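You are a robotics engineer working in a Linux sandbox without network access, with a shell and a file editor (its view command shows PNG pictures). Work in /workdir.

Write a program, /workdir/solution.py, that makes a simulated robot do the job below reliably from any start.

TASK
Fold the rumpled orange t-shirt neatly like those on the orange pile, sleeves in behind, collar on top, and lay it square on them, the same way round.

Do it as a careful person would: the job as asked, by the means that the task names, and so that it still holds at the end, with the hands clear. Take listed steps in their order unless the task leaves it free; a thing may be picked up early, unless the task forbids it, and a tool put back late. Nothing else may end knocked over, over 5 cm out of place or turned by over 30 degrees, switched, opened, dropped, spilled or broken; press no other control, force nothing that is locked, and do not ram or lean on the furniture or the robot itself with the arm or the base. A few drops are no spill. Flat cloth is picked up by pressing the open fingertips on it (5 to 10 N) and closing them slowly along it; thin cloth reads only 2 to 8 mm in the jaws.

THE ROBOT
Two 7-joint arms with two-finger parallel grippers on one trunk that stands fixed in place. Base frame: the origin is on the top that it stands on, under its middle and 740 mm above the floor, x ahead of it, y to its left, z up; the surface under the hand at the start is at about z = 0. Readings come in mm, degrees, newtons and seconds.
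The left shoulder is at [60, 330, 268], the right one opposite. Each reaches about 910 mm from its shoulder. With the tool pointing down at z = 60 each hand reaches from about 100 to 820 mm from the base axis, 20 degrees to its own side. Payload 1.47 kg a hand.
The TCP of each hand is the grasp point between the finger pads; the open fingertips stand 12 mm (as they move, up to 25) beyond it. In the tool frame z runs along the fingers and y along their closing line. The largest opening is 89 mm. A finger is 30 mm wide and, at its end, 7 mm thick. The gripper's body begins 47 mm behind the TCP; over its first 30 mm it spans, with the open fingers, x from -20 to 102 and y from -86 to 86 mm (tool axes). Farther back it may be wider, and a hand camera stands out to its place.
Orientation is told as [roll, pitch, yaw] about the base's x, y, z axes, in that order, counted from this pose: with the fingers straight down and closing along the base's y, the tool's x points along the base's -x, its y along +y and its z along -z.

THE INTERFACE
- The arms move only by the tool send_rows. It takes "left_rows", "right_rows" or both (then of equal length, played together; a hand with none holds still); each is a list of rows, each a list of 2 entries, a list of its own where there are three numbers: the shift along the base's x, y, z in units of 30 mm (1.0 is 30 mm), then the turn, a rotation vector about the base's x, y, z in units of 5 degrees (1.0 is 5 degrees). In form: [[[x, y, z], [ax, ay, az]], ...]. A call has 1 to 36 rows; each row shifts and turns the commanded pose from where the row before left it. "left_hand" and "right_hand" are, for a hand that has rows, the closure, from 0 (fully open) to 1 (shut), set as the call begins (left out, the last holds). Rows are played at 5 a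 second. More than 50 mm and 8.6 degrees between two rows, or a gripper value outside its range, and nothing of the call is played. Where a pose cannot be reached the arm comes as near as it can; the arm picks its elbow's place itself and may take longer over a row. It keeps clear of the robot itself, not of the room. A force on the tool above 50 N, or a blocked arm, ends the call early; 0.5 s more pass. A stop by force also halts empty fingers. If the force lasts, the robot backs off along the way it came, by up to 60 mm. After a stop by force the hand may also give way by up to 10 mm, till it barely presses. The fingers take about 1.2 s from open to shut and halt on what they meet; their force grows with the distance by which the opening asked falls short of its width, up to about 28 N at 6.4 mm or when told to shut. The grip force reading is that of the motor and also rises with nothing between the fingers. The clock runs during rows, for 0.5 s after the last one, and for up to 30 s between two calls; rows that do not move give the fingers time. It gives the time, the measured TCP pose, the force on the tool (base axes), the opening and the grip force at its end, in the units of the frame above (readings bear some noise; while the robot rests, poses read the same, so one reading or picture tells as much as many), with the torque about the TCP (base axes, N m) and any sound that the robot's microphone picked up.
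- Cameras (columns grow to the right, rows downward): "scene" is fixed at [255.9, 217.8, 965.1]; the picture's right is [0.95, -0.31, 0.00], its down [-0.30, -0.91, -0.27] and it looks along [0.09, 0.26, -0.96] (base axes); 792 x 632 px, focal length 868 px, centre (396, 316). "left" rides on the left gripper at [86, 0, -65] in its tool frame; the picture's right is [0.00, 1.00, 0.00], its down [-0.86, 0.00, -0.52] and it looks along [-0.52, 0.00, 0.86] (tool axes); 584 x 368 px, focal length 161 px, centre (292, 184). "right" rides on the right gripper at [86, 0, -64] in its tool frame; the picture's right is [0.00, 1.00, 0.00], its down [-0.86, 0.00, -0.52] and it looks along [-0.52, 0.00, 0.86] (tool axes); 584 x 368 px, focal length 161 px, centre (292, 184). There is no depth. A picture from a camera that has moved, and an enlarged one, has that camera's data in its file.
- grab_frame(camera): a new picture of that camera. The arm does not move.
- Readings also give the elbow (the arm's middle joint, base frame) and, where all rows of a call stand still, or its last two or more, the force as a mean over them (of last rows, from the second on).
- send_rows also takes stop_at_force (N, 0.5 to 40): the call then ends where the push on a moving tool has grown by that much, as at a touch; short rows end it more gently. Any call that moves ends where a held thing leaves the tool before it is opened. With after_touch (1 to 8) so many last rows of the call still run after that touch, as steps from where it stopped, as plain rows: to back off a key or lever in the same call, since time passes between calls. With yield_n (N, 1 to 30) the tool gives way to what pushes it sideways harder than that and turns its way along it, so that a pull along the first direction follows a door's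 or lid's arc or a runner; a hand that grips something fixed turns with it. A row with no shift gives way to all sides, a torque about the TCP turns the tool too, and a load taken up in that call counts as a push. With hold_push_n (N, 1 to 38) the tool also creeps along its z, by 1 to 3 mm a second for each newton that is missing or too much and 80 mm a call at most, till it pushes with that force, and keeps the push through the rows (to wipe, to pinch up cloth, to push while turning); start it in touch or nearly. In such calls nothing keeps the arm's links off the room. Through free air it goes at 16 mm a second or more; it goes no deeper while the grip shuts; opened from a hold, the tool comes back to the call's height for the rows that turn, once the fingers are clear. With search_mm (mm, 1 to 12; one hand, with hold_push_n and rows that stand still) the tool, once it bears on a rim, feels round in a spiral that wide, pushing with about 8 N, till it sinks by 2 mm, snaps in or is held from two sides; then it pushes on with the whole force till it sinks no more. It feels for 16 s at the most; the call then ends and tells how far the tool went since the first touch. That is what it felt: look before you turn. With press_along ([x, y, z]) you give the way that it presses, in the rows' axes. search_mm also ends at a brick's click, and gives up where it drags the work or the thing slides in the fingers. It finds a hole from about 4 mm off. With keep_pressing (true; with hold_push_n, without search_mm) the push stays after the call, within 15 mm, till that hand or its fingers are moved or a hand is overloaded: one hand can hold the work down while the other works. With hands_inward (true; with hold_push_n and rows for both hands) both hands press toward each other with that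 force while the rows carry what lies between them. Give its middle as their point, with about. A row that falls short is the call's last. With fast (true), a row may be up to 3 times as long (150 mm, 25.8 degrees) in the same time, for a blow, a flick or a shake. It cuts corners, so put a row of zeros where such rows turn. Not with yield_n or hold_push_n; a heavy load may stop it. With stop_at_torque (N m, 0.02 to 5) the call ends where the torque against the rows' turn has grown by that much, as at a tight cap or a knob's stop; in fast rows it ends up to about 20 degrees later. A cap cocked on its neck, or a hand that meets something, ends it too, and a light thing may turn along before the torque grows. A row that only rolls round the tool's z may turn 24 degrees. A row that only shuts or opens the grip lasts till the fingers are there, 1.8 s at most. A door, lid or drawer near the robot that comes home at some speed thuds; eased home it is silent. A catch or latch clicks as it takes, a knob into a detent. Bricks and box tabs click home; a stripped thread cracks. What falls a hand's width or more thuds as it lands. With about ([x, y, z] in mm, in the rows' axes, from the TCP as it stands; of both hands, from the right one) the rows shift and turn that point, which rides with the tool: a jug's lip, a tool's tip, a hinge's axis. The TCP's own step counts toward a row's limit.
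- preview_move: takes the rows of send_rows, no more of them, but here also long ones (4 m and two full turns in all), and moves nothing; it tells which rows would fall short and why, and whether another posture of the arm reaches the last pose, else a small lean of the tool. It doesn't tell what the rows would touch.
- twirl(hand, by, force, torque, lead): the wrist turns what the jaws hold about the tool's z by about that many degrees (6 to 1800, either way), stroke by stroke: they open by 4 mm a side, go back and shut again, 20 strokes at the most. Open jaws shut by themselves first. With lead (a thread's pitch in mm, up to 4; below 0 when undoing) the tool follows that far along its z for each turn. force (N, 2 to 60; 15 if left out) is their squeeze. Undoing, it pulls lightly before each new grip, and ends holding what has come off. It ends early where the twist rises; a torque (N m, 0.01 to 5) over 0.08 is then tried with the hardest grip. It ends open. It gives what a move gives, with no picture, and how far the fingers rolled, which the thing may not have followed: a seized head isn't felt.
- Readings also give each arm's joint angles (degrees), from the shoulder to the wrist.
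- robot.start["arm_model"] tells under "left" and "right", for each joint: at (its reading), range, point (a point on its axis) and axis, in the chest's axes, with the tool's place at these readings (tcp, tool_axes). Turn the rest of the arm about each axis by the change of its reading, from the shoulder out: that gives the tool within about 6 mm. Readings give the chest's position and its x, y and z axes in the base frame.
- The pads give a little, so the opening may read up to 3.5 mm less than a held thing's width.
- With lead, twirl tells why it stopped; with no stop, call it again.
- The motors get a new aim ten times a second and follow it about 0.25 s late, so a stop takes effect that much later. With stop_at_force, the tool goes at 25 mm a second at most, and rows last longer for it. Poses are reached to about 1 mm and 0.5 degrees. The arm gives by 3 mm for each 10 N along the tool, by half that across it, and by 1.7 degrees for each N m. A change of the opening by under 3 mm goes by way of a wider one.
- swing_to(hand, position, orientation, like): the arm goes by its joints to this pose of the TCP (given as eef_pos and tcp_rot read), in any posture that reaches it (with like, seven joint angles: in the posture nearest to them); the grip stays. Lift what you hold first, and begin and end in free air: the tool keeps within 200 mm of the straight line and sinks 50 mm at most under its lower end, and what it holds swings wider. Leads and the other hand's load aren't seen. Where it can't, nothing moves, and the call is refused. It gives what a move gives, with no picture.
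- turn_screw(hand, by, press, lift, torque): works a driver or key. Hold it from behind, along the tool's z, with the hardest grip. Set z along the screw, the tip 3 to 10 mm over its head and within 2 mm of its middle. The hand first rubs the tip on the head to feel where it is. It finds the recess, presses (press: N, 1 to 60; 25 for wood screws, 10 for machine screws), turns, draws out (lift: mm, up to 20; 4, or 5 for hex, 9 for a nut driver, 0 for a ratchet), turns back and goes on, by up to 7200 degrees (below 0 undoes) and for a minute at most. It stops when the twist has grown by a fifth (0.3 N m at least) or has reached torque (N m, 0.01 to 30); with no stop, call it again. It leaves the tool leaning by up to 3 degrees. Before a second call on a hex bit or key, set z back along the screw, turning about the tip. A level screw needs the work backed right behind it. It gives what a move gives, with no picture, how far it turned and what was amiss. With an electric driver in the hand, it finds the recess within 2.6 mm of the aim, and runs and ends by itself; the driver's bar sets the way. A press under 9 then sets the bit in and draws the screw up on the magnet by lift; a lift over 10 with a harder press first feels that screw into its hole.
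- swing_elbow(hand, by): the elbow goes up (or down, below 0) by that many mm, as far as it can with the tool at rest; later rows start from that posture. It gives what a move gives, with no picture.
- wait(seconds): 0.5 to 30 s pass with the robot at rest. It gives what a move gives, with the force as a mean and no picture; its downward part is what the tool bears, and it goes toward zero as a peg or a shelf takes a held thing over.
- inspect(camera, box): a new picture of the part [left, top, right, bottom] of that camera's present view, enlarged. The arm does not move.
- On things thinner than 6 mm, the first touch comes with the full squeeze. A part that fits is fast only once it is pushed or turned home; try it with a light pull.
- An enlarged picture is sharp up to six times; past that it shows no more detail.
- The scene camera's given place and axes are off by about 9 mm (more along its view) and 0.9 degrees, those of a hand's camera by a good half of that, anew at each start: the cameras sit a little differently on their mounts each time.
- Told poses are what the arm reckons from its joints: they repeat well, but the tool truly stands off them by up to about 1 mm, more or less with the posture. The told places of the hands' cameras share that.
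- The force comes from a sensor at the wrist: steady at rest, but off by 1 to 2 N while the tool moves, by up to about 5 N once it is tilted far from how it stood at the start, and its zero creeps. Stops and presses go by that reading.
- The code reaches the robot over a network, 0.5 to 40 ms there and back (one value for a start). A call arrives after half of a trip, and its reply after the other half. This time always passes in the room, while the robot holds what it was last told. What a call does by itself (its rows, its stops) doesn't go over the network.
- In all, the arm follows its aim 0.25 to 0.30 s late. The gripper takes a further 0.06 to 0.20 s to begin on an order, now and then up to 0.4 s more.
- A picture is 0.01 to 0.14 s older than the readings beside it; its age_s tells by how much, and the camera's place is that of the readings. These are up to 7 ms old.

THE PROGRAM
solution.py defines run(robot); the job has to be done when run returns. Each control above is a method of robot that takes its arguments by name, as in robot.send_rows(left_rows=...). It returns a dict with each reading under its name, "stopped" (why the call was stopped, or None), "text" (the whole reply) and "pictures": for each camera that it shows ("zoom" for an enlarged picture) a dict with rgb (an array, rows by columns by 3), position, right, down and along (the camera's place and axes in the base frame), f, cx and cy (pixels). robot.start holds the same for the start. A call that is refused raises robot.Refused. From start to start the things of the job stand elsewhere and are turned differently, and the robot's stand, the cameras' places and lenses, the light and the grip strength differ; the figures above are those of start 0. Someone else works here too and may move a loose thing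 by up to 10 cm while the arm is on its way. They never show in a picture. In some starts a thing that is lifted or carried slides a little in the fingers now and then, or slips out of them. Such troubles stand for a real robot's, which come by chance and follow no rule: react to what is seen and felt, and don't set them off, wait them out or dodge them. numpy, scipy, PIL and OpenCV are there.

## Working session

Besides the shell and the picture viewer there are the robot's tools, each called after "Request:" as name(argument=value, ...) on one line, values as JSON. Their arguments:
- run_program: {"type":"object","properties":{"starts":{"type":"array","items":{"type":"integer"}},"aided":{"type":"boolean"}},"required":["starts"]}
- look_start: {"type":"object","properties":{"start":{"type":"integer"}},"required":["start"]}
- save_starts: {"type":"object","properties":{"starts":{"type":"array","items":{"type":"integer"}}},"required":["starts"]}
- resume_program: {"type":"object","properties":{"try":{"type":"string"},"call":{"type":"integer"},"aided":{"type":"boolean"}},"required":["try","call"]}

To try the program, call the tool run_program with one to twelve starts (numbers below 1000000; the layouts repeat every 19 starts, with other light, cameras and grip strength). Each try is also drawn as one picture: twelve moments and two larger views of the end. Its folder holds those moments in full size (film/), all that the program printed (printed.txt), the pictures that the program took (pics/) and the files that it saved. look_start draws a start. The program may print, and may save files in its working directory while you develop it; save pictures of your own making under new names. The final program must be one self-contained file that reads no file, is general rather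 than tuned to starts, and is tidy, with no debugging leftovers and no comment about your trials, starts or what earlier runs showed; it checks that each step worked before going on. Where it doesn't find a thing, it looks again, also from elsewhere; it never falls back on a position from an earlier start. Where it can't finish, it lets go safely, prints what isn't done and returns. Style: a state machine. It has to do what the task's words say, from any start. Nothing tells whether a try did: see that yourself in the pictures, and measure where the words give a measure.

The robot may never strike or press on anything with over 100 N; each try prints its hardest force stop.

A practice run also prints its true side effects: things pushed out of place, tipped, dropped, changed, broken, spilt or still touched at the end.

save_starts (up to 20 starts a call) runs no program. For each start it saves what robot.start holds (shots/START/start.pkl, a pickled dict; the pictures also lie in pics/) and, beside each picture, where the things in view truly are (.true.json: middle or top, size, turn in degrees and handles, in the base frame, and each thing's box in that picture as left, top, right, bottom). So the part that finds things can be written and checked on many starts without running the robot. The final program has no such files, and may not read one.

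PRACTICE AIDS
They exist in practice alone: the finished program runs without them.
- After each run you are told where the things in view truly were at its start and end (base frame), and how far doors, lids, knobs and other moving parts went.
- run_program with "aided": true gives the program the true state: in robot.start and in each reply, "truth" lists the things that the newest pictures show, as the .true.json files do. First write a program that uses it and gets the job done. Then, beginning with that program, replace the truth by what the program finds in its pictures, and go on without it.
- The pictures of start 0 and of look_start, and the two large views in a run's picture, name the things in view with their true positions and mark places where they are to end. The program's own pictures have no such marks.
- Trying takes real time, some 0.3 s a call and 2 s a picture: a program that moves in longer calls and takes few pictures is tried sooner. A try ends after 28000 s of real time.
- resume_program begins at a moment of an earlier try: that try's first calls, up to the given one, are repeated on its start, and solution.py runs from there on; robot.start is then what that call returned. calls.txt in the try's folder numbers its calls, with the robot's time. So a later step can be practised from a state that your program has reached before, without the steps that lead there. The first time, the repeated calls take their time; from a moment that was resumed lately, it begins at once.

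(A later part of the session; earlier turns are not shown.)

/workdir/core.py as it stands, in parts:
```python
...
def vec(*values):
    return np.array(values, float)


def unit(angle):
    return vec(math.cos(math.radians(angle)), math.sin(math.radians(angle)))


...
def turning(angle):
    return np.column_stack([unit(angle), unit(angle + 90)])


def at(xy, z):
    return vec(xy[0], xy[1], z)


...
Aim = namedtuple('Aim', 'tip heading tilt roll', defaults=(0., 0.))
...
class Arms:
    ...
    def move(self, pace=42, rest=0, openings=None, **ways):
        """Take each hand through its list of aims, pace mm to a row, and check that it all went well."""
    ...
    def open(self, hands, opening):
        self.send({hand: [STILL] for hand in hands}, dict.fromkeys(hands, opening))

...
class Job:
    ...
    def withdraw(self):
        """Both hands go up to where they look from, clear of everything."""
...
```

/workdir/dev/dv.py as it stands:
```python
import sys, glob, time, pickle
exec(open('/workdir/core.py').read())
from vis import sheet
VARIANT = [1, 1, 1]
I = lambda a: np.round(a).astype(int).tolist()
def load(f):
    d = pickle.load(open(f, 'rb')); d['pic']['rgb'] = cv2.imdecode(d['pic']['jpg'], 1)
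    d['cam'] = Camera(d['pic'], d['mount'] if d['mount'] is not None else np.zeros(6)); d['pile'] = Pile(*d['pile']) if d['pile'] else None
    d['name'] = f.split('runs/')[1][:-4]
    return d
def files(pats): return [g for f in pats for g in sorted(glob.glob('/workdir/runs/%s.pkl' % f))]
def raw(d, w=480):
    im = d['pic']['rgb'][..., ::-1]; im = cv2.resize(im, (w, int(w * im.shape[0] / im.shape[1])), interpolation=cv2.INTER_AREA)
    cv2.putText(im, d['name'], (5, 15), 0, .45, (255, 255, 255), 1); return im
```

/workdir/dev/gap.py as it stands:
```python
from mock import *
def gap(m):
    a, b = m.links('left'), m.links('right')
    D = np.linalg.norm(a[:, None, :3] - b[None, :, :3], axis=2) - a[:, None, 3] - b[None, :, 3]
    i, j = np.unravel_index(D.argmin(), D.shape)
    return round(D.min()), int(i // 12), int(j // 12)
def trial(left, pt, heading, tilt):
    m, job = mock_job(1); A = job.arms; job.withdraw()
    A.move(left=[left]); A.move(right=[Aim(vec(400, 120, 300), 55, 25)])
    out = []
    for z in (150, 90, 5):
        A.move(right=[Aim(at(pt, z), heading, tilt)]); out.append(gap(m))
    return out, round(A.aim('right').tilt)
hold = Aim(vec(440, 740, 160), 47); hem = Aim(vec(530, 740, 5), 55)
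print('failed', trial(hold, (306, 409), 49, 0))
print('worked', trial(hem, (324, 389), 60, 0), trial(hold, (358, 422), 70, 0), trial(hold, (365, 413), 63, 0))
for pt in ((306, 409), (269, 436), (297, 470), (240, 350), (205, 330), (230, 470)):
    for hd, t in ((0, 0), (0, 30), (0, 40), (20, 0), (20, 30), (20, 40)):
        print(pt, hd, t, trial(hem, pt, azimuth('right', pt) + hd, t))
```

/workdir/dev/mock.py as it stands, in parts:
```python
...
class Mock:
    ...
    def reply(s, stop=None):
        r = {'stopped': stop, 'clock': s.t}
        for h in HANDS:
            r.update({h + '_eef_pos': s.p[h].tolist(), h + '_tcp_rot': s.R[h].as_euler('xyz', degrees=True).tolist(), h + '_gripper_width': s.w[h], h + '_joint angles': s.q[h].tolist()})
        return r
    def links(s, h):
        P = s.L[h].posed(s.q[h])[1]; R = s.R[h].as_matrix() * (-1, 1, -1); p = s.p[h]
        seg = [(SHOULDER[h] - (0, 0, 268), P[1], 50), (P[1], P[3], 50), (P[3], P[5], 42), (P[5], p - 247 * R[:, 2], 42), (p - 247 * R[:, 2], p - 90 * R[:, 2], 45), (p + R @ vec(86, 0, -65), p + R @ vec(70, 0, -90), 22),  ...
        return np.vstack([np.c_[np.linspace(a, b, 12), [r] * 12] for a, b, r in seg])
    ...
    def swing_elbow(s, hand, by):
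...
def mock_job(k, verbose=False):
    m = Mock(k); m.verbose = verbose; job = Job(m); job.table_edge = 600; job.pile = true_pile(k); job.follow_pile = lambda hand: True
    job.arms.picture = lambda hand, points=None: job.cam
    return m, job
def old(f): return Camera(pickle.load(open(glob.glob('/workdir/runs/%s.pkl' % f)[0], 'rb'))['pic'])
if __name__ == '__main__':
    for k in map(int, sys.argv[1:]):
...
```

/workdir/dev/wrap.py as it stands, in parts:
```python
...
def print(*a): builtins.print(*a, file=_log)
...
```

View /workdir/pics/c.jpg

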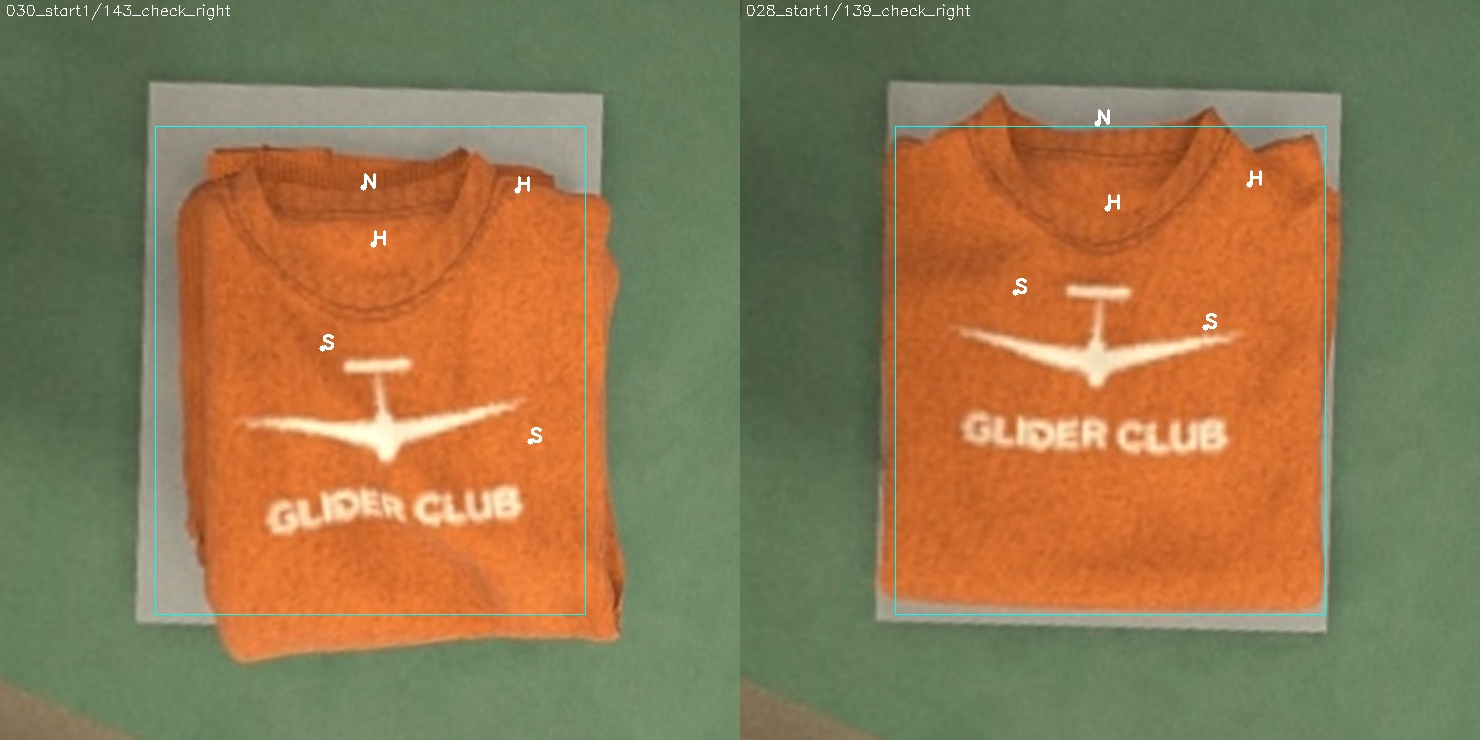

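View /workdir/pics/b.jpg

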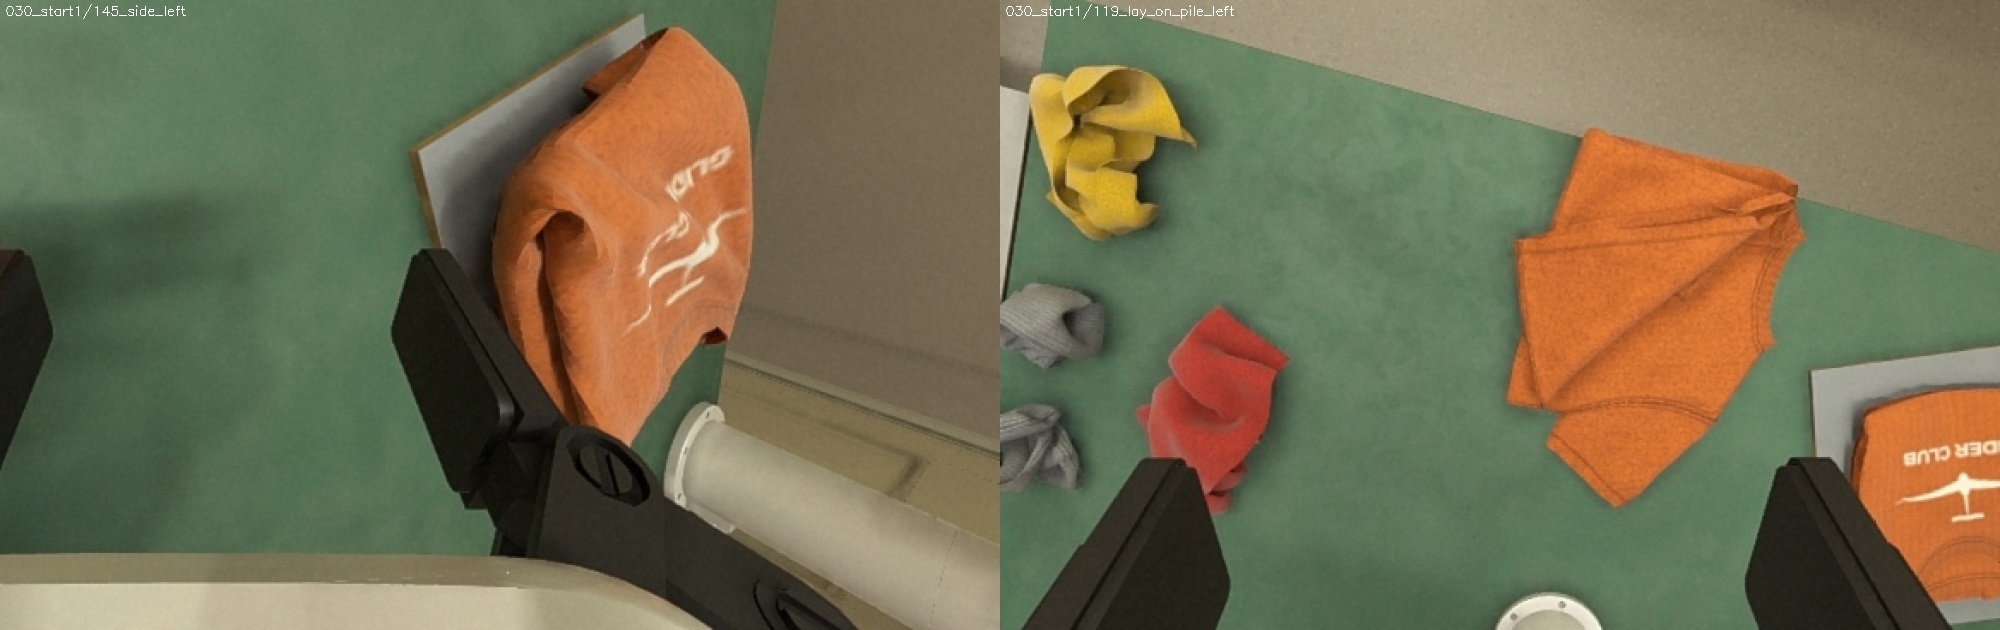

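```bash
cd /workdir/dev; cat ov3.py; python - <<'E'
import pickle
d=pickle.load(open('/workdir/runs/030_start1/143_check_right.pkl','rb'))
for t in d['truth']: print(t)
E
python ov3.py 6 0.55 '028_start0/*assess_left' '028_start9/*assess_left' '028_start5/*assess_left' | tail -40
```

```text
from ov import *
import re
ims=[]
for f in files(sys.argv[3:]):
    d=load(f); j,v=job_of(d)
    if j.shirt is None or j.shirt.area<40000: continue
    L=open(f.rsplit('/',1)[0]+'/log.txt').read(); i=L.index('picture '+d['name'].split('/')[1]); t=L[i:i+700]
    m=re.search(r'fit ([\d.]+) (\[.*\])',t.split('==')[0])
    if m: j.shirt.pose=Pose(eval(m[2])); j.shirt.fit=float(m[1])
    n=re.search(r'== (\w+).*\n   grip (\[.*\])',t); marks=[]
    if n:
        g=np.array(eval(n[2])); marks=g[:2] if g.ndim==2 else [g]
    im=overlay(d,j,v,x0=90,x1=660,y0=60,y1=830,scale=float(sys.argv[2]),marks=marks)
    cv2.rectangle(im,(0,0),(im.shape[1],18),(0,0,0),-1)
    cv2.putText(im,'%s %.2f %s %s'%(d['name'][4:].replace('_assess_left',''),j.shirt.fit,n[1][:9] if n else '', g[2].tolist() if n and g.ndim==2 else ''),(3,13),0,.42,(255,255,255),1)
    ims.append(im)
sheet(ims,int(sys.argv[1]),'/workdir/pics/b.jpg')
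{'name': 'orange t-shirt', 'centre': [368.0, 7.0, 59.0], 'corners': [[510.0, -29.0, 40.0], [413.0, 138.0, 74.0], [223.0, 48.0, 65.0], [302.0, -138.0, 57.0]], 'top_z': 84.0, 'own_corners': [[288.0, -50.0, 54.0], [234.0, 5.0, 55.0], [346.0, -52.0, 68.0], [346.0, 62.0, 51.0]], 'lies_open': 0.28, 'neck': [264.0, -66.0, 52.0]}
{'name': 'folded orange t-shirt', 'centre': [346.0, -26.0, 40.0], 'size': [215.0, 244.0, 21.0], 'yaw': 114.0, 'tilt': 0, 'foot_top_z': [30.0, 50.0]}
{'name': 'folded orange t-shirt', 'centre': [338.0, -35.0, 19.0], 'size': [215.0, 244.0, 21.0], 'yaw': 111.0, 'tilt': 0, 'foot_top_z': [7.0, 31.0]}
{'name': 'shirt board', 'centre': [342.0, -30.0, 5.0], 'size': [260.0, 310.0, 9.0], 'yaw': 113.0, 'tilt': 0, 'foot_top_z': [0.0, 9.0]}
```

View /workdir/pics/b.jpg

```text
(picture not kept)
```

```bash
cd /workdir/runs; python3 - <<'E'
import re,glob
for f in sorted(glob.glob('02[4-8]*/log.txt')):
    L=open(f).read()
    for m in re.finditer(r'area (\d+) ink (\d+) fit ([\d.]+)[^\n]*\n== turn_over \(after call (\d+)\)\n   grip (\[.*\]) (-?\d+)\n',L):
        t=L[m.end():]; n=re.search(r'area (\d+) ink (\d+) fit ([\d.]+)[^\n]*\n== (\w+)',t)
        seg=t[:n.start()] if n else t
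        print(f[:-8],m[4],'%dk'%(int(m[1])//1000),m[3],m[5],'brg',m[6],'->',n and ('%dk'%(int(n[1])//1000),n[2],n[3],n[4]), 'RECOVER' if 'recover' in seg else '')
E
```

```text
026_start0 58 105k 0.942 [[292, 442], [572, 220], [175, 72], [164, 468]] brg -38 -> ('139k', '2586', '0.941', 'turn_over') 
026_start0 71 139k 0.941 [[284, 219], [273, 605], [142, 53], [164, 468]] brg 92 -> ('151k', '0', '0.974', 'turn_over') 
026_start0 82 151k 0.974 [[329, 237], [258, 639], [142, 53], [164, 468]] brg 100 -> ('152k', '2110', '0.974', 'fold_far_side') 
026_start1 58 113k 0.942 [[281, 438], [592, 217], [175, 72], [164, 468]] brg -35 -> ('135k', '1511', '0.975', 'turn_over') 
026_start1 70 135k 0.975 [[288, 210], [313, 573], [210, 94], [164, 468]] brg 86 -> ('154k', '0', '0.961', 'turn_over') 
026_start1 81 154k 0.961 [[291, 242], [244, 643], [142, 53], [164, 468]] brg 97 -> ('158k', '2517', '0.970', 'fold_far_side') 
026_start10 58 96k 0.922 [[302, 453], [570, 227], [210, 94], [164, 468]] brg -40 -> ('140k', '2112', '0.936', 'turn_over') 
026_start10 72 140k 0.936 [[501, 270], [520, 645], [142, 53], [164, 468]] brg 87 -> ('150k', '2845', '0.975', 'fold_far_side') 
026_start10 99 140k 0.950 [[355, 235], [252, 639], [142, 53], [164, 468]] brg 104 -> None 
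026_start12 64 104k 0.938 [[292, 427], [556, 217], [210, 94], [164, 468]] brg -39 -> ('148k', '2145', '0.940', 'turn_over') 
026_start12 80 148k 0.940 [[262, 262], [265, 649], [142, 53], [164, 468]] brg 90 -> ('149k', '0', '0.967', 'turn_over') 
026_start12 91 149k 0.967 [[351, 253], [222, 643], [142, 53], [164, 468]] brg 108 -> ('154k', '2182', '0.973', 'fold_far_side') 
026_start2 58 103k 0.942 [[295, 448], [566, 213], [210, 94], [164, 468]] brg -41 -> ('143k', '2872', '0.916', 'turn_over') 
026_start2 72 143k 0.916 [[505, 279], [510, 647], [142, 53], [164, 468]] brg 89 -> ('45k', '28', '0.000', 'shake_out') RECOVER
026_start2 103 120k 0.938 [[256, 437], [571, 228], [210, 94], [164, 468]] brg -34 -> None 
026_start3 58 97k 0.938 [[307, 435], [575, 227], [210, 94], [164, 468]] brg -38 -> ('136k', '2279', '0.940', 'turn_over') 
026_start3 70 136k 0.940 [[512, 200], [571, 478], [142, 53], [164, 468]] brg 78 -> ('62k', '245', '0.000', 'shake_out') RECOVER
026_start3 111 101k 0.924 [[347, 358], [560, 681], [142, 53], [164, 468]] brg 57 -> None 
026_start4 75 95k 0.912 [[571, 227], [291, 515], [142, 53], [164, 468]] brg 134 -> ('134k', '0', '0.937', 'turn_over') 
026_start4 86 134k 0.937 [[410, 245], [288, 626], [142, 53], [164, 468]] brg 108 -> ('57k', '0', '0.000', 'shake_out') RECOVER
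026_start5 60 99k 0.920 [[313, 452], [585, 203], [175, 72], [164, 468]] brg -42 -> ('133k', '1667', '0.919', 'turn_over') 
026_start5 73 133k 0.919 [[300, 256], [297, 573], [142, 53], [164, 468]] brg 91 -> ('127k', '0', '0.951', 'turn_over') 
026_start5 84 127k 0.951 [[336, 263], [261, 626], [210, 94], [164, 468]] brg 102 -> ('155k', '3119', '0.952', 'fold_far_side') 
026_start6 62 108k 0.943 [[294, 427], [579, 200], [210, 94], [164, 468]] brg -39 -> ('167k', '2019', '0.970', 'fold_far_side') 
026_start7 84 121k 0.960 [[272, 400], [514, 719], [142, 53], [164, 468]] brg 53 -> ('154k', '0', '0.963', 'turn_over') 
026_start7 96 154k 0.963 [[311, 211], [274, 628], [142, 53], [164, 468]] brg 95 -> ('163k', '2791', '0.973', 'fold_far_side') 
026_start8 58 115k 0.936 [[270, 441], [586, 225], [175, 72], [164, 468]] brg -34 -> ('137k', '1317', '0.974', 'turn_over') 
026_start8 70 137k 0.974 [[312, 215], [273, 560], [210, 94], [164, 468]] brg 96 -> ('144k', '0', '0.942', 'turn_over') 
026_start8 81 144k 0.942 [[325, 239], [242, 620], [142, 53], [164, 468]] brg 102 -> ('150k', '2878', '0.964', 'fold_far_side') 
026_start9 58 121k 0.935 [[256, 452], [570, 210], [175, 72], [164, 468]] brg -38 -> ('134k', '897', '0.959', 'shake_out') 
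026_start9 106 99k 0.951 [[326, 368], [545, 680], [142, 53], [164, 468]] brg 55 -> None 
027_start10 86 98k 0.938 [[360, 211], [539, 569], [175, 72], [164, 468]] brg 63 -> ('141k', '2998', '0.958', 'fold_far_side') 
027_start10 163 88k 0.905 [[379, 402], [578, 98], [142, 53], [164, 468]] brg -57 -> ('147k', '1845', '0.951', 'fold_far_side') 
027_start10 191 145k 0.961 [[316, 270], [252, 657], [142, 53], [164, 460]] brg 99 -> ('150k', '2462', '0.962', 'fold_far_side') 
027_start11 99 123k 0.936 [[277, 384], [565, 85], [142, 53], [164, 468]] brg -46 -> ('141k', '2174', '0.960', 'turn_over') 
027_start11 111 141k 0.960 [[290, 226], [273, 593], [210, 94], [164, 468]] brg 93 -> ('139k', '0', '0.934', 'turn_over') 
027_start11 122 139k 0.934 [[334, 275], [213, 621], [142, 53], [164, 468]] brg 109 -> ('144k', '1608', '0.963', 'turn_over') 
027_start11 133 144k 0.963 [[578, 258], [555, 633], [142, 53], [164, 468]] brg 94 -> ('144k', '1936', '0.948', 'turn_over') 
027_start11 144 144k 0.948 [[585, 271], [480, 637], [142, 53], [164, 468]] brg 106 -> ('121k', '2026', '0.940', 'turn_over') 
027_start11 155 121k 0.940 [[358, 245], [364, 663], [142, 53], [164, 468]] brg 89 -> ('155k', '0', '0.965', 'turn_over') 
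027_start11 166 155k 0.965 [[347, 262], [259, 645], [142, 53], [164, 468]] brg 103 -> ('154k', '2986', '0.943', 'turn_over') 
027_start11 177 154k 0.943 [[583, 266], [557, 666], [142, 53], [164, 468]] brg 94 -> ('152k', '3175', '0.953', 'shake_out') 
027_start11 206 123k 0.945 [[270, 289], [506, 627], [142, 53], [164, 468]] brg 55 -> None 
027_start12 139 85k 0.923 [[551, 156], [326, 430], [142, 53], [164, 468]] brg 129 -> ('151k', '2332', '0.967', 'turn_over') 
027_start12 150 151k 0.967 [[332, 287], [243, 655], [142, 53], [164, 452]] brg 104 -> ('149k', '0', '0.960', 'turn_over') 
027_start12 161 149k 0.960 [[357, 272], [218, 650], [142, 53], [164, 468]] brg 110 -> ('135k', '1653', '0.946', 'turn_over') 
027_start12 172 135k 0.946 [[359, 287], [278, 653], [142, 53], [164, 452]] brg 102 -> ('118k', '0', '0.911', 'turn_over') 
027_start12 185 118k 0.911 [[393, 313], [267, 653], [142, 53], [164, 448]] brg 110 -> ('131k', '2218', '0.930', 'turn_over') 
027_start12 196 131k 0.930 [[382, 271], [222, 607], [142, 53], [164, 468]] brg 115 -> ('110k', '0', '0.932', 'turn_over') 
027_start12 207 110k 0.932 [[562, 293], [510, 670], [142, 53], [164, 468]] brg 98 -> None 
027_start14 58 103k 0.932 [[331, 442], [582, 120], [142, 53], [164, 468]] brg -52 -> ('137k', '1487', '0.944', 'turn_over') 
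027_start14 70 137k 0.944 [[312, 247], [330, 612], [210, 94], [164, 468]] brg 87 -> ('131k', '0', '0.909', 'turn_over') 
027_start14 82 131k 0.909 [[282, 271], [253, 655], [142, 53], [164, 452]] brg 94 -> ('151k', '2495', '0.927', 'turn_over') 
027_start14 93 151k 0.927 [[531, 281], [528, 698], [142, 53], [164, 468]] brg 90 -> ('152k', '2741', '0.949', 'turn_over') 
027_start14 104 152k 0.949 [[574, 300], [523, 708], [142, 53], [164, 468]] brg 97 -> ('151k', '2591', '0.950', 'turn_over') 
027_start14 117 151k 0.950 [[338, 248], [265, 543], [142, 53], [164, 468]] brg 104 -> ('134k', '0', '0.918', 'turn_over') 
027_start14 128 134k 0.918 [[299, 289], [207, 605], [142, 53], [164, 468]] brg 106 -> ('144k', '1920', '0.907', 'turn_over') 
027_start14 139 144k 0.907 [[544, 282], [523, 701], [142, 53], [164, 468]] brg 93 -> ('147k', '2229', '0.924', 'shake_out') 
027_start14 186 121k 0.956 [[272, 339], [497, 652], [142, 53], [164, 468]] brg 54 -> ('71k', '839', '0.000', 'shake_out') RECOVER
027_start15 74 98k 0.950 [[571, 102], [304, 378], [142, 53], [164, 468]] brg 134 -> ('82k', '0', '0.960', 'shake_out') 
027_start15 103 121k 0.962 [[295, 297], [542, 619], [142, 53], [164, 468]] brg 53 -> ('147k', '0', '0.958', 'turn_over') 
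027_start15 114 147k 0.958 [[331, 219], [276, 626], [142, 53], [164, 468]] brg 98 -> ('146k', '2454', '0.970', 'fold_far_side') 
027_start15 193 89k 0.917 [[380, 426], [570, 101], [142, 53], [164, 468]] brg -60 -> ('148k', '2643', '0.962', 'turn_over') 
027_start15 205 148k 0.962 [[576, 242], [573, 637], [142, 53], [164, 468]] brg 90 -> ('146k', '3096', '0.946', 'fold_far_side') 
027_start16 80 125k 0.957 [[264, 363], [574, 122], [142, 53], [164, 468]] brg -38 -> ('136k', '0', '0.941', 'shake_out') 
027_start16 129 124k 0.952 [[294, 316], [518, 654], [142, 53], [164, 468]] brg 56 -> ('131k', '1619', '0.941', 'turn_over') 
027_start16 140 131k 0.941 [[363, 271], [296, 653], [142, 53], [164, 444]] brg 100 -> ('146k', '0', '0.958', 'turn_over') 
027_start16 151 146k 0.958 [[359, 294], [237, 661], [142, 53], [164, 452]] brg 108 -> ('140k', '2896', '0.954', 'fold_far_side') 
027_start16 178 146k 0.940 [[381, 276], [192, 597], [142, 77], [164, 468]] brg 120 -> ('146k', '2721', '0.962', 'fold_far_side') 
027_start17 106 100k 0.958 [[575, 161], [314, 456], [142, 53], [164, 468]] brg 132 -> ('72k', '0', '0.000', 'shake_out') 
027_start17 135 104k 0.945 [[582, 156], [296, 421], [142, 53], [164, 468]] brg 137 -> ('139k', '0', '0.935', 'shake_out') 
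027_start17 177 106k 0.940 [[314, 342], [538, 151], [142, 53], [164, 468]] brg -40 -> ('133k', '0', '0.920', 'turn_over') 
027_start17 189 133k 0.920 [[357, 255], [249, 592], [142, 53], [164, 468]] brg 108 -> ('135k', '2214', '0.929', 'turn_over') 
027_start17 200 135k 0.929 [[363, 285], [264, 643], [142, 53], [164, 468]] brg 105 -> None 
027_start3 58 92k 0.924 [[355, 379], [583, 94], [142, 53], [164, 468]] brg -51 -> ('119k', '877', '0.969', 'shake_out') 
027_start3 110 106k 0.963 [[298, 352], [515, 630], [142, 53], [164, 468]] brg 52 -> ('102k', '0', '0.872', 'turn_over') 
027_start3 121 102k 0.872 [[572, 265], [556, 638], [142, 53], [164, 468]] brg 92 -> ('117k', '0', '0.899', 'turn_over') 
027_start3 132 117k 0.899 [[359, 246], [361, 603], [142, 53], [164, 468]] brg 90 -> ('116k', '1895', '0.905', 'turn_over') 
027_start3 143 116k 0.905 [[363, 288], [312, 599], [142, 53], [164, 468]] brg 99 -> ('126k', '0', '0.922', 'turn_over') 
027_start3 154 126k 0.922 [[360, 261], [347, 646], [142, 53], [164, 468]] brg 92 -> ('112k', '2319', '0.900', 'turn_over') 
027_start3 165 112k 0.900 [[371, 296], [331, 624], [142, 53], [164, 468]] brg 97 -> ('118k', '0', '0.924', 'turn_over') 
027_start3 176 118k 0.924 [[384, 253], [368, 618], [142, 53], [164, 468]] brg 93 -> ('99k', '2163', '0.900', 'turn_over') 
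027_start3 187 99k 0.900 [[543, 277], [533, 670], [142, 53], [164, 468]] brg 91 -> ('89k', '2417', '0.899', 'shake_out') 
027_start3 216 104k 0.911 [[295, 371], [578, 125], [142, 53], [164, 468]] brg -41 -> None 
027_start4 62 122k 0.934 [[261, 374], [580, 113], [142, 53], [164, 468]] brg -39 -> ('127k', '781', '0.955', 'shake_out') 
027_start4 93 104k 0.962 [[315, 329], [567, 120], [175, 72], [164, 468]] brg -40 -> ('129k', '0', '0.968', 'shake_out') 
027_start4 149 100k 0.963 [[510, 100], [304, 434], [142, 53], [164, 468]] brg 122 -> ('142k', '0', '0.960', 'turn_over') 
027_start4 160 142k 0.960 [[350, 301], [235, 653], [142, 53], [164, 444]] brg 108 -> ('142k', '2189', '0.959', 'fold_far_side') 
027_start5 60 95k 0.902 [[315, 442], [591, 161], [175, 72], [164, 468]] brg -46 -> ('122k', '1288', '0.914', 'turn_over') 
027_start5 72 122k 0.914 [[294, 269], [288, 551], [210, 94], [164, 468]] brg 91 -> ('124k', '0', '0.907', 'shake_out') 
027_start5 136 92k 0.952 [[354, 435], [585, 167], [210, 94], [164, 468]] brg -49 -> ('145k', '0', '0.935', 'turn_over') 
027_start5 150 145k 0.935 [[283, 241], [241, 619], [142, 53], [164, 468]] brg 96 -> ('151k', '2690', '0.965', 'fold_far_side') 
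027_start6 62 104k 0.935 [[335, 413], [585, 80], [142, 53], [164, 468]] brg -53 -> ('139k', '1476', '0.986', 'turn_over') 
027_start6 74 139k 0.986 [[303, 174], [293, 554], [210, 94], [164, 468]] brg 92 -> ('161k', '0', '0.959', 'turn_over') 
027_start6 85 161k 0.959 [[281, 225], [240, 630], [142, 53], [164, 468]] brg 96 -> ('150k', '1921', '0.961', 'fold_far_side') 
027_start6 199 95k 0.945 [[526, 72], [306, 374], [210, 94], [164, 468]] brg 126 -> ('158k', '0', '0.949', 'turn_over') 
027_start6 210 158k 0.949 [[282, 259], [256, 643], [142, 53], [164, 468]] brg 94 -> ('157k', '2664', '0.965', 'fold_far_side') 
027_start9 58 115k 0.940 [[277, 384], [582, 119], [142, 53], [164, 468]] brg -41 -> ('115k', '152', '0.928', 'shake_out') 
027_start9 145 103k 0.962 [[352, 233], [514, 595], [142, 53], [164, 468]] brg 66 -> ('144k', '1499', '0.977', 'fold_far_side') 
028_start0 145 93k 0.958 [[392, 267], [532, 592], [142, 53], [164, 468]] brg 67 -> ('83k', '0', '0.846', 'shake_out') 
028_start0 196 78k 0.872 [[575, 217], [326, 371], [142, 53], [164, 468]] brg 148 -> ('109k', '998', '0.935', 'turn_over') 
028_start0 207 109k 0.935 [[292, 228], [310, 525], [245, 128], [164, 468]] brg 86 -> ('139k', '0', '0.946', 'turn_over') 
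028_start0 218 139k 0.946 [[520, 232], [577, 489], [142, 53], [164, 468]] brg 77 -> None 
028_start1 76 115k 0.954 [[286, 336], [535, 638], [142, 53], [164, 468]] brg 50 -> ('135k', '0', '0.930', 'turn_over') 
028_start1 87 135k 0.930 [[325, 224], [350, 629], [142, 53], [164, 468]] brg 86 -> ('161k', '2916', '0.972', 'fold_far_side') 
028_start1 183 90k 0.925 [[517, 103], [323, 417], [210, 94], [164, 468]] brg 122 -> ('142k', '0', '0.929', 'turn_over') 
028_start1 194 142k 0.929 [[526, 238], [590, 616], [142, 53], [164, 468]] brg 80 -> ('151k', '0', '0.954', 'turn_over') 
028_start1 205 151k 0.954 [[339, 210], [267, 625], [142, 53], [164, 468]] brg 100 -> ('157k', '2416', '0.980', 'fold_far_side') 
028_start12 73 122k 0.938 [[287, 333], [549, 643], [142, 53], [164, 468]] brg 50 -> ('134k', '657', '0.966', 'turn_over') 
028_start12 84 134k 0.966 [[358, 308], [370, 717], [142, 53], [164, 468]] brg 88 -> ('155k', '0', '0.979', 'turn_over') 
028_start12 95 155k 0.979 [[361, 287], [298, 652], [142, 53], [164, 424]] brg 100 -> ('156k', '2110', '0.978', 'fold_far_side') 
028_start12 212 98k 0.928 [[339, 334], [540, 645], [142, 53], [164, 468]] brg 57 -> ('148k', '0', '0.972', 'turn_over') 
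028_start12 223 148k 0.972 [[334, 287], [312, 652], [142, 53], [164, 440]] brg 93 -> None 
028_start13 79 124k 0.954 [[271, 336], [536, 645], [142, 53], [164, 468]] brg 49 -> ('148k', '2189', '0.971', 'fold_far_side') 
028_start13 110 136k 0.968 [[370, 275], [345, 669], [142, 53], [164, 460]] brg 94 -> ('150k', '2332', '0.973', 'fold_far_side') 
028_start13 159 102k 0.953 [[330, 277], [533, 625], [142, 53], [164, 468]] brg 60 -> ('152k', '2516', '0.969', 'fold_far_side') 
028_start16 69 92k 0.945 [[533, 99], [315, 370], [210, 94], [164, 468]] brg 129 -> ('154k', '0', '0.958', 'turn_over') 
028_start16 80 154k 0.958 [[266, 336], [310, 612], [142, 53], [164, 468]] brg 81 -> ('152k', '2811', '0.955', 'fold_far_side') 
028_start16 125 96k 0.923 [[352, 258], [529, 632], [142, 53], [164, 468]] brg 65 -> ('152k', '2697', '0.974', 'fold_far_side') 
028_start16 170 90k 0.933 [[327, 251], [412, 508], [245, 116], [164, 468]] brg 72 -> ('106k', '0', '0.814', 'shake_out') 
028_start17 118 107k 0.948 [[318, 317], [517, 664], [142, 53], [164, 468]] brg 60 -> ('157k', '1976', '0.976', 'fold_far_side') 
028_start18 77 82k 0.886 [[592, 96], [328, 364], [142, 53], [164, 468]] brg 135 -> ('137k', '0', '0.954', 'turn_over') 
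028_start18 90 137k 0.954 [[442, 265], [285, 643], [142, 53], [164, 468]] brg 113 -> ('152k', '2021', '0.963', 'turn_over') 
028_start18 101 152k 0.963 [[358, 211], [281, 609], [142, 53], [164, 468]] brg 101 -> ('157k', '0', '0.971', 'turn_over') 
028_start18 112 157k 0.971 [[357, 220], [272, 627], [142, 53], [164, 468]] brg 102 -> ('155k', '2019', '0.977', 'fold_far_side') 
028_start18 205 96k 0.936 [[385, 237], [534, 623], [142, 53], [164, 468]] brg 69 -> ('153k', '2611', '0.975', 'fold_far_side') 
028_start2 118 93k 0.937 [[398, 286], [549, 626], [142, 53], [164, 468]] brg 66 -> ('160k', '2895', '0.969', 'fold_far_side') 
028_start2 146 145k 0.972 [[356, 291], [340, 682], [142, 53], [164, 436]] brg 92 -> ('161k', '2738', '0.982', 'fold_far_side') 
028_start4 115 115k 0.973 [[287, 319], [533, 636], [142, 53], [164, 468]] brg 52 -> ('148k', '0', '0.980', 'turn_over') 
028_start4 126 148k 0.980 [[327, 283], [316, 652], [142, 53], [164, 440]] brg 92 -> ('153k', '2361', '0.977', 'fold_far_side') 
028_start4 231 111k 0.942 [[284, 339], [543, 634], [142, 53], [164, 468]] brg 49 -> None 
028_start5 119 120k 0.941 [[278, 355], [556, 638], [142, 53], [164, 468]] brg 46 -> ('134k', '0', '0.955', 'turn_over') 
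028_start5 130 134k 0.955 [[326, 305], [470, 675], [142, 53], [164, 468]] brg 69 -> ('57k', '0', '0.000', 'shake_out') RECOVER
028_start5 189 122k 0.916 [[275, 363], [545, 613], [142, 53], [164, 468]] brg 43 -> ('122k', '2286', '0.960', 'shake_out') 
028_start6 80 95k 0.934 [[511, 140], [319, 449], [142, 53], [164, 468]] brg 122 -> ('170k', '0', '0.969', 'turn_over') 
028_start6 91 170k 0.969 [[289, 252], [277, 658], [142, 53], [164, 460]] brg 92 -> ('162k', '2164', '0.968', 'fold_far_side') 
028_start9 184 75k 0.866 [[443, 226], [531, 620], [142, 53], [164, 468]] brg 77 -> ('129k', '2576', '0.970', 'shake_out') 
028_start9 213 118k 0.977 [[586, 145], [589, 563], [142, 53], [164, 468]] brg 90 -> None 
```

```bash
cd /workdir/dev; python gap.py 2>&1 | head -2; cat > mg.py <<'E'
from mock import *
import itertools
def gap(m):
    a, b = m.links('left'), m.links('right')
    D = np.linalg.norm(a[:, None, :3] - b[None, :, :3], axis=2) - a[:, None, 3] - b[None, :, 3]
    i, j = np.unravel_index(D.argmin(), D.shape)
    return round(D.min()), int(i // 12), int(j // 12)
def trial(k, rt, rr, lt, lr, swingleft=False):
    m, job = mock_job(k); A = job.arms; pile = job.pile
    def pair(mid, axis, share=1):
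        half = at(95 * unit(axis), 0)
        return dict(left=[Aim(mid + half, axis, lt * share, lr * share)], right=[Aim(mid - half, axis, rt * share, rr * share)])
    st = lambda q, h: pair(at(pile.centre + turning(pile.angle) @ vec(4, q), 50 + h), pile.angle)
    job.withdraw(); A.move(**pair(vec(565, 380, 10), 88, 0)); m.worst = {}
    A.move(**pair(vec(480, 360, 420), 75, .3)); A.move(**st(190, 410)); w0 = dict(m.worst); m.worst = {}
    m.swing_elbow('right', 100); A.readings.update(m.reply()); m.worst = {}
    out = []
    for p in ((190, 410), (71, 375), (-154, 205), (-19, 120), (69, 28)):
        A.move(**st(*p)); out.append(gap(m))
    return w0['gap'], w0['post'], out, {k: m.worst[k] for k in ('gap', 'post', 'rex', 'lex', 'rj6', 'lj6')}, m.worst.get('swings')
if __name__ == '__main__':
  for k in (9, 6, 12):
    for rt, rr, lt, lr in [(0, 0, 0, 0), (0, 0, 0, -35), (20, 0, 0, -35), (0, 15, 0, -35), (20, 15, 0, -35), (0, 0, -20, -35), (0, 0, 0, -50), (10, 10, -10, -45)]:
        print(k, (rt, rr, lt, lr), *trial(k, rt, rr, lt, lr))
E
python mg.py
```

```text
failed ([(20, 1, 4), (37, 1, 4), (68, 1, 4)], 28)
worked ([(36, 1, 4), (42, 1, 4), (75, 1, 4)], 23) ([(107, 1, 4), (123, 1, 4), (153, 1, 4)], 36) ([(99, 1, 4), (115, 1, 4), (144, 1, 4)], 34)
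9 (0, 0, 0, 0) -83 -24 [(-64, 1, 4), (-28, 2, 4), (16, 2, 3), (-52, 2, 3), (-72, 2, 3)] {'gap': -87, 'post': -29, 'rex': 57, 'lex': 152, 'rj6': 59, 'lj6': 75} None
9 (0, 0, 0, -35) -84 -24 [(-84, 1, 4), (16, 2, 4), (56, 4, 5), (-2, 2, 3), (-43, 2, 2)] {'gap': -91, 'post': -29, 'rex': 57, 'lex': 123, 'rj6': 59, 'lj6': 71} None
9 (20, 0, 0, -35) -80 -41 [(-80, 1, 4), (16, 2, 4), (78, 4, 5), (78, 2, 4), (75, 2, 4)] {'gap': -91, 'post': -26, 'rex': 23, 'lex': 123, 'rj6': 60, 'lj6': 71} None
9 (0, 15, 0, -35) -48 -23 [(34, 2, 4), (69, 4, 5), (39, 6, 5), (69, 4, 5), (69, 4, 5)] {'gap': 34, 'post': 118, 'rex': 11, 'lex': 124, 'rj6': 80, 'lj6': 71} None
9 (20, 15, 0, -35) -57 -30 [(19, 2, 4), (72, 2, 4), (116, 1, 3), (45, 2, 3), (-11, 2, 2)] {'gap': -11, 'post': -38, 'rex': 66, 'lex': 124, 'rj6': 63, 'lj6': 71} None
9 (0, 0, -20, -35) -80 -24 [(-80, 1, 4), (36, 2, 4), (77, 6, 5), (20, 2, 2), (-21, 2, 2)] {'gap': -91, 'post': -29, 'rex': 57, 'lex': 182, 'rj6': 59, 'lj6': 68} None
9 (0, 0, 0, -50) -62 -24 [(-62, 1, 4), (31, 1, 4), (69, 4, 5), (19, 2, 2), (-17, 2, 2)] {'gap': -88, 'post': -29, 'rex': 57, 'lex': 129, 'rj6': 59, 'lj6': 64} None
9 (10, 10, -10, -45) -72 -31 [(-72, 1, 4), (87, 2, 4), (136, 4, 5), (89, 4, 5), (89, 4, 5)] {'gap': -87, 'post': -83, 'rex': -22, 'lex': 168, 'rj6': 75, 'lj6': 68} None
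6 (0, 0, 0, 0) -40 -16 [(-40, 2, 4), (-21, 2, 4), (-88, 4, 4), (24, 2, 4), (13, 2, 4)] {'gap': -88, 'post': -13, 'rex': -61, 'lex': 147, 'rj6': 65, 'lj6': 80} -1
6 (0, 0, 0, -35) -1 -16 [(-1, 1, 4), (56, 4, 5), (8, 4, 4), (56, 4, 5), (56, 4, 5)] {'gap': -2, 'post': -13, 'rex': -61, 'lex': 138, 'rj6': 65, 'lj6': 72} -1
6 (20, 0, 0, -35) -1 -15 [(-1, 1, 4), (78, 4, 5), (142, 4, 5), (78, 4, 5), (78, 4, 5)] {'gap': -2, 'post': -39, 'rex': 32, 'lex': 138, 'rj6': 65, 'lj6': 72} None
6 (0, 15, 0, -35) 18 123 [(69, 4, 5), (69, 4, 5), (20, 4, 4), (51, 6, 5), (69, 4, 5)] {'gap': 20, 'post': 115, 'rex': -78, 'lex': 138, 'rj6': 70, 'lj6': 72} -5
6 (20, 15, 0, -35) 34 79 [(64, 2, 4), (94, 4, 5), (158, 4, 6), (105, 4, 5), (94, 4, 5)] {'gap': 64, 'post': -44, 'rex': 6, 'lex': 138, 'rj6': 81, 'lj6': 72} None
6 (0, 0, -20, -35) 3 -16 [(3, 1, 4), (65, 4, 5), (23, 6, 5), (77, 6, 5), (77, 6, 5)] {'gap': 0, 'post': -13, 'rex': -61, 'lex': 182, 'rj6': 65, 'lj6': 72} -1
6 (0, 0, 0, -50) 5 -16 [(5, 1, 4), (69, 4, 5), (29, 6, 5), (69, 4, 5), (69, 4, 5)] {'gap': 4, 'post': -13, 'rex': -61, 'lex': 133, 'rj6': 65, 'lj6': 71} -1
6 (10, 10, -10, -45) 32 92 [(77, 2, 4), (89, 4, 5), (154, 6, 6), (104, 4, 5), (89, 4, 5)] {'gap': 77, 'post': -42, 'rex': -26, 'lex': 172, 'rj6': 70, 'lj6': 67} -1
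12 (0, 0, 0, 0) -90 -60 [(-70, 1, 4), (-29, 2, 4), (40, 4, 5), (1, 2, 4), (-1, 2, 4)] {'gap': -89, 'post': -86, 'rex': -19, 'lex': 70, 'rj6': 78, 'lj6': 73} None
12 (0, 0, 0, -35) -90 -60 [(-90, 1, 4), (20, 2, 4), (56, 4, 5), (56, 4, 5), (52, 2, 4)] {'gap': -91, 'post': -86, 'rex': -19, 'lex': 40, 'rj6': 78, 'lj6': 67} None
12 (20, 0, 0, -35) -83 -80 [(-83, 1, 4), (20, 2, 4), (78, 4, 5), (78, 4, 5), (69, 1, 4)] {'gap': -90, 'post': -65, 'rex': 22, 'lex': 40, 'rj6': 72, 'lj6': 67} None
12 (0, 15, 0, -35) -71 -63 [(-71, 1, 4), (69, 4, 5), (62, 4, 5), (69, 4, 5), (69, 4, 5)] {'gap': -76, 'post': -64, 'rex': 24, 'lex': 40, 'rj6': 81, 'lj6': 67} None
12 (20, 15, 0, -35) -76 -69 [(-76, 1, 4), (71, 2, 4), (152, 4, 5), (94, 4, 5), (94, 4, 5)] {'gap': -76, 'post': -56, 'rex': -10, 'lex': 40, 'rj6': 79, 'lj6': 67} None
12 (0, 0, -20, -35) -53 -60 [(-53, 1, 4), (50, 1, 4), (77, 6, 5), (77, 6, 5), (77, 6, 5)] {'gap': -79, 'post': -86, 'rex': -19, 'lex': 134, 'rj6': 78, 'lj6': 51} None
12 (0, 0, 0, -50) -78 -60 [(-78, 1, 4), (40, 2, 4), (69, 4, 5), (69, 4, 5), (69, 4, 5)] {'gap': -89, 'post': -86, 'rex': -19, 'lex': 44, 'rj6': 78, 'lj6': 63} None
12 (10, 10, -10, -45) -58 -67 [(-58, 1, 4), (85, 2, 4), (72, 6, 5), (89, 4, 5), (89, 4, 5)] {'gap': -84, 'post': -73, 'rex': 17, 'lex': 82, 'rj6': 74, 'lj6': 55} None<string>:515: UserWarning: Gimbal lock detected. Setting third angle to zero since it is not possible to uniquely determine all angles.
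/workdir/dev/mg.py:16: UserWarning: Gimbal lock detected. Setting third angle to zero since it is not possible to uniquely determine all angles.
  m.swing_elbow('right', 100); A.readings.update(m.reply()); m.worst = {}
/workdir/dev/mg.py:24: UserWarning: Gimbal lock detected. Setting third angle to zero since it is not possible to uniquely determine all angles.
  print(k, (rt, rr, lt, lr), *trial(k, rt, rr, lt, lr))
```

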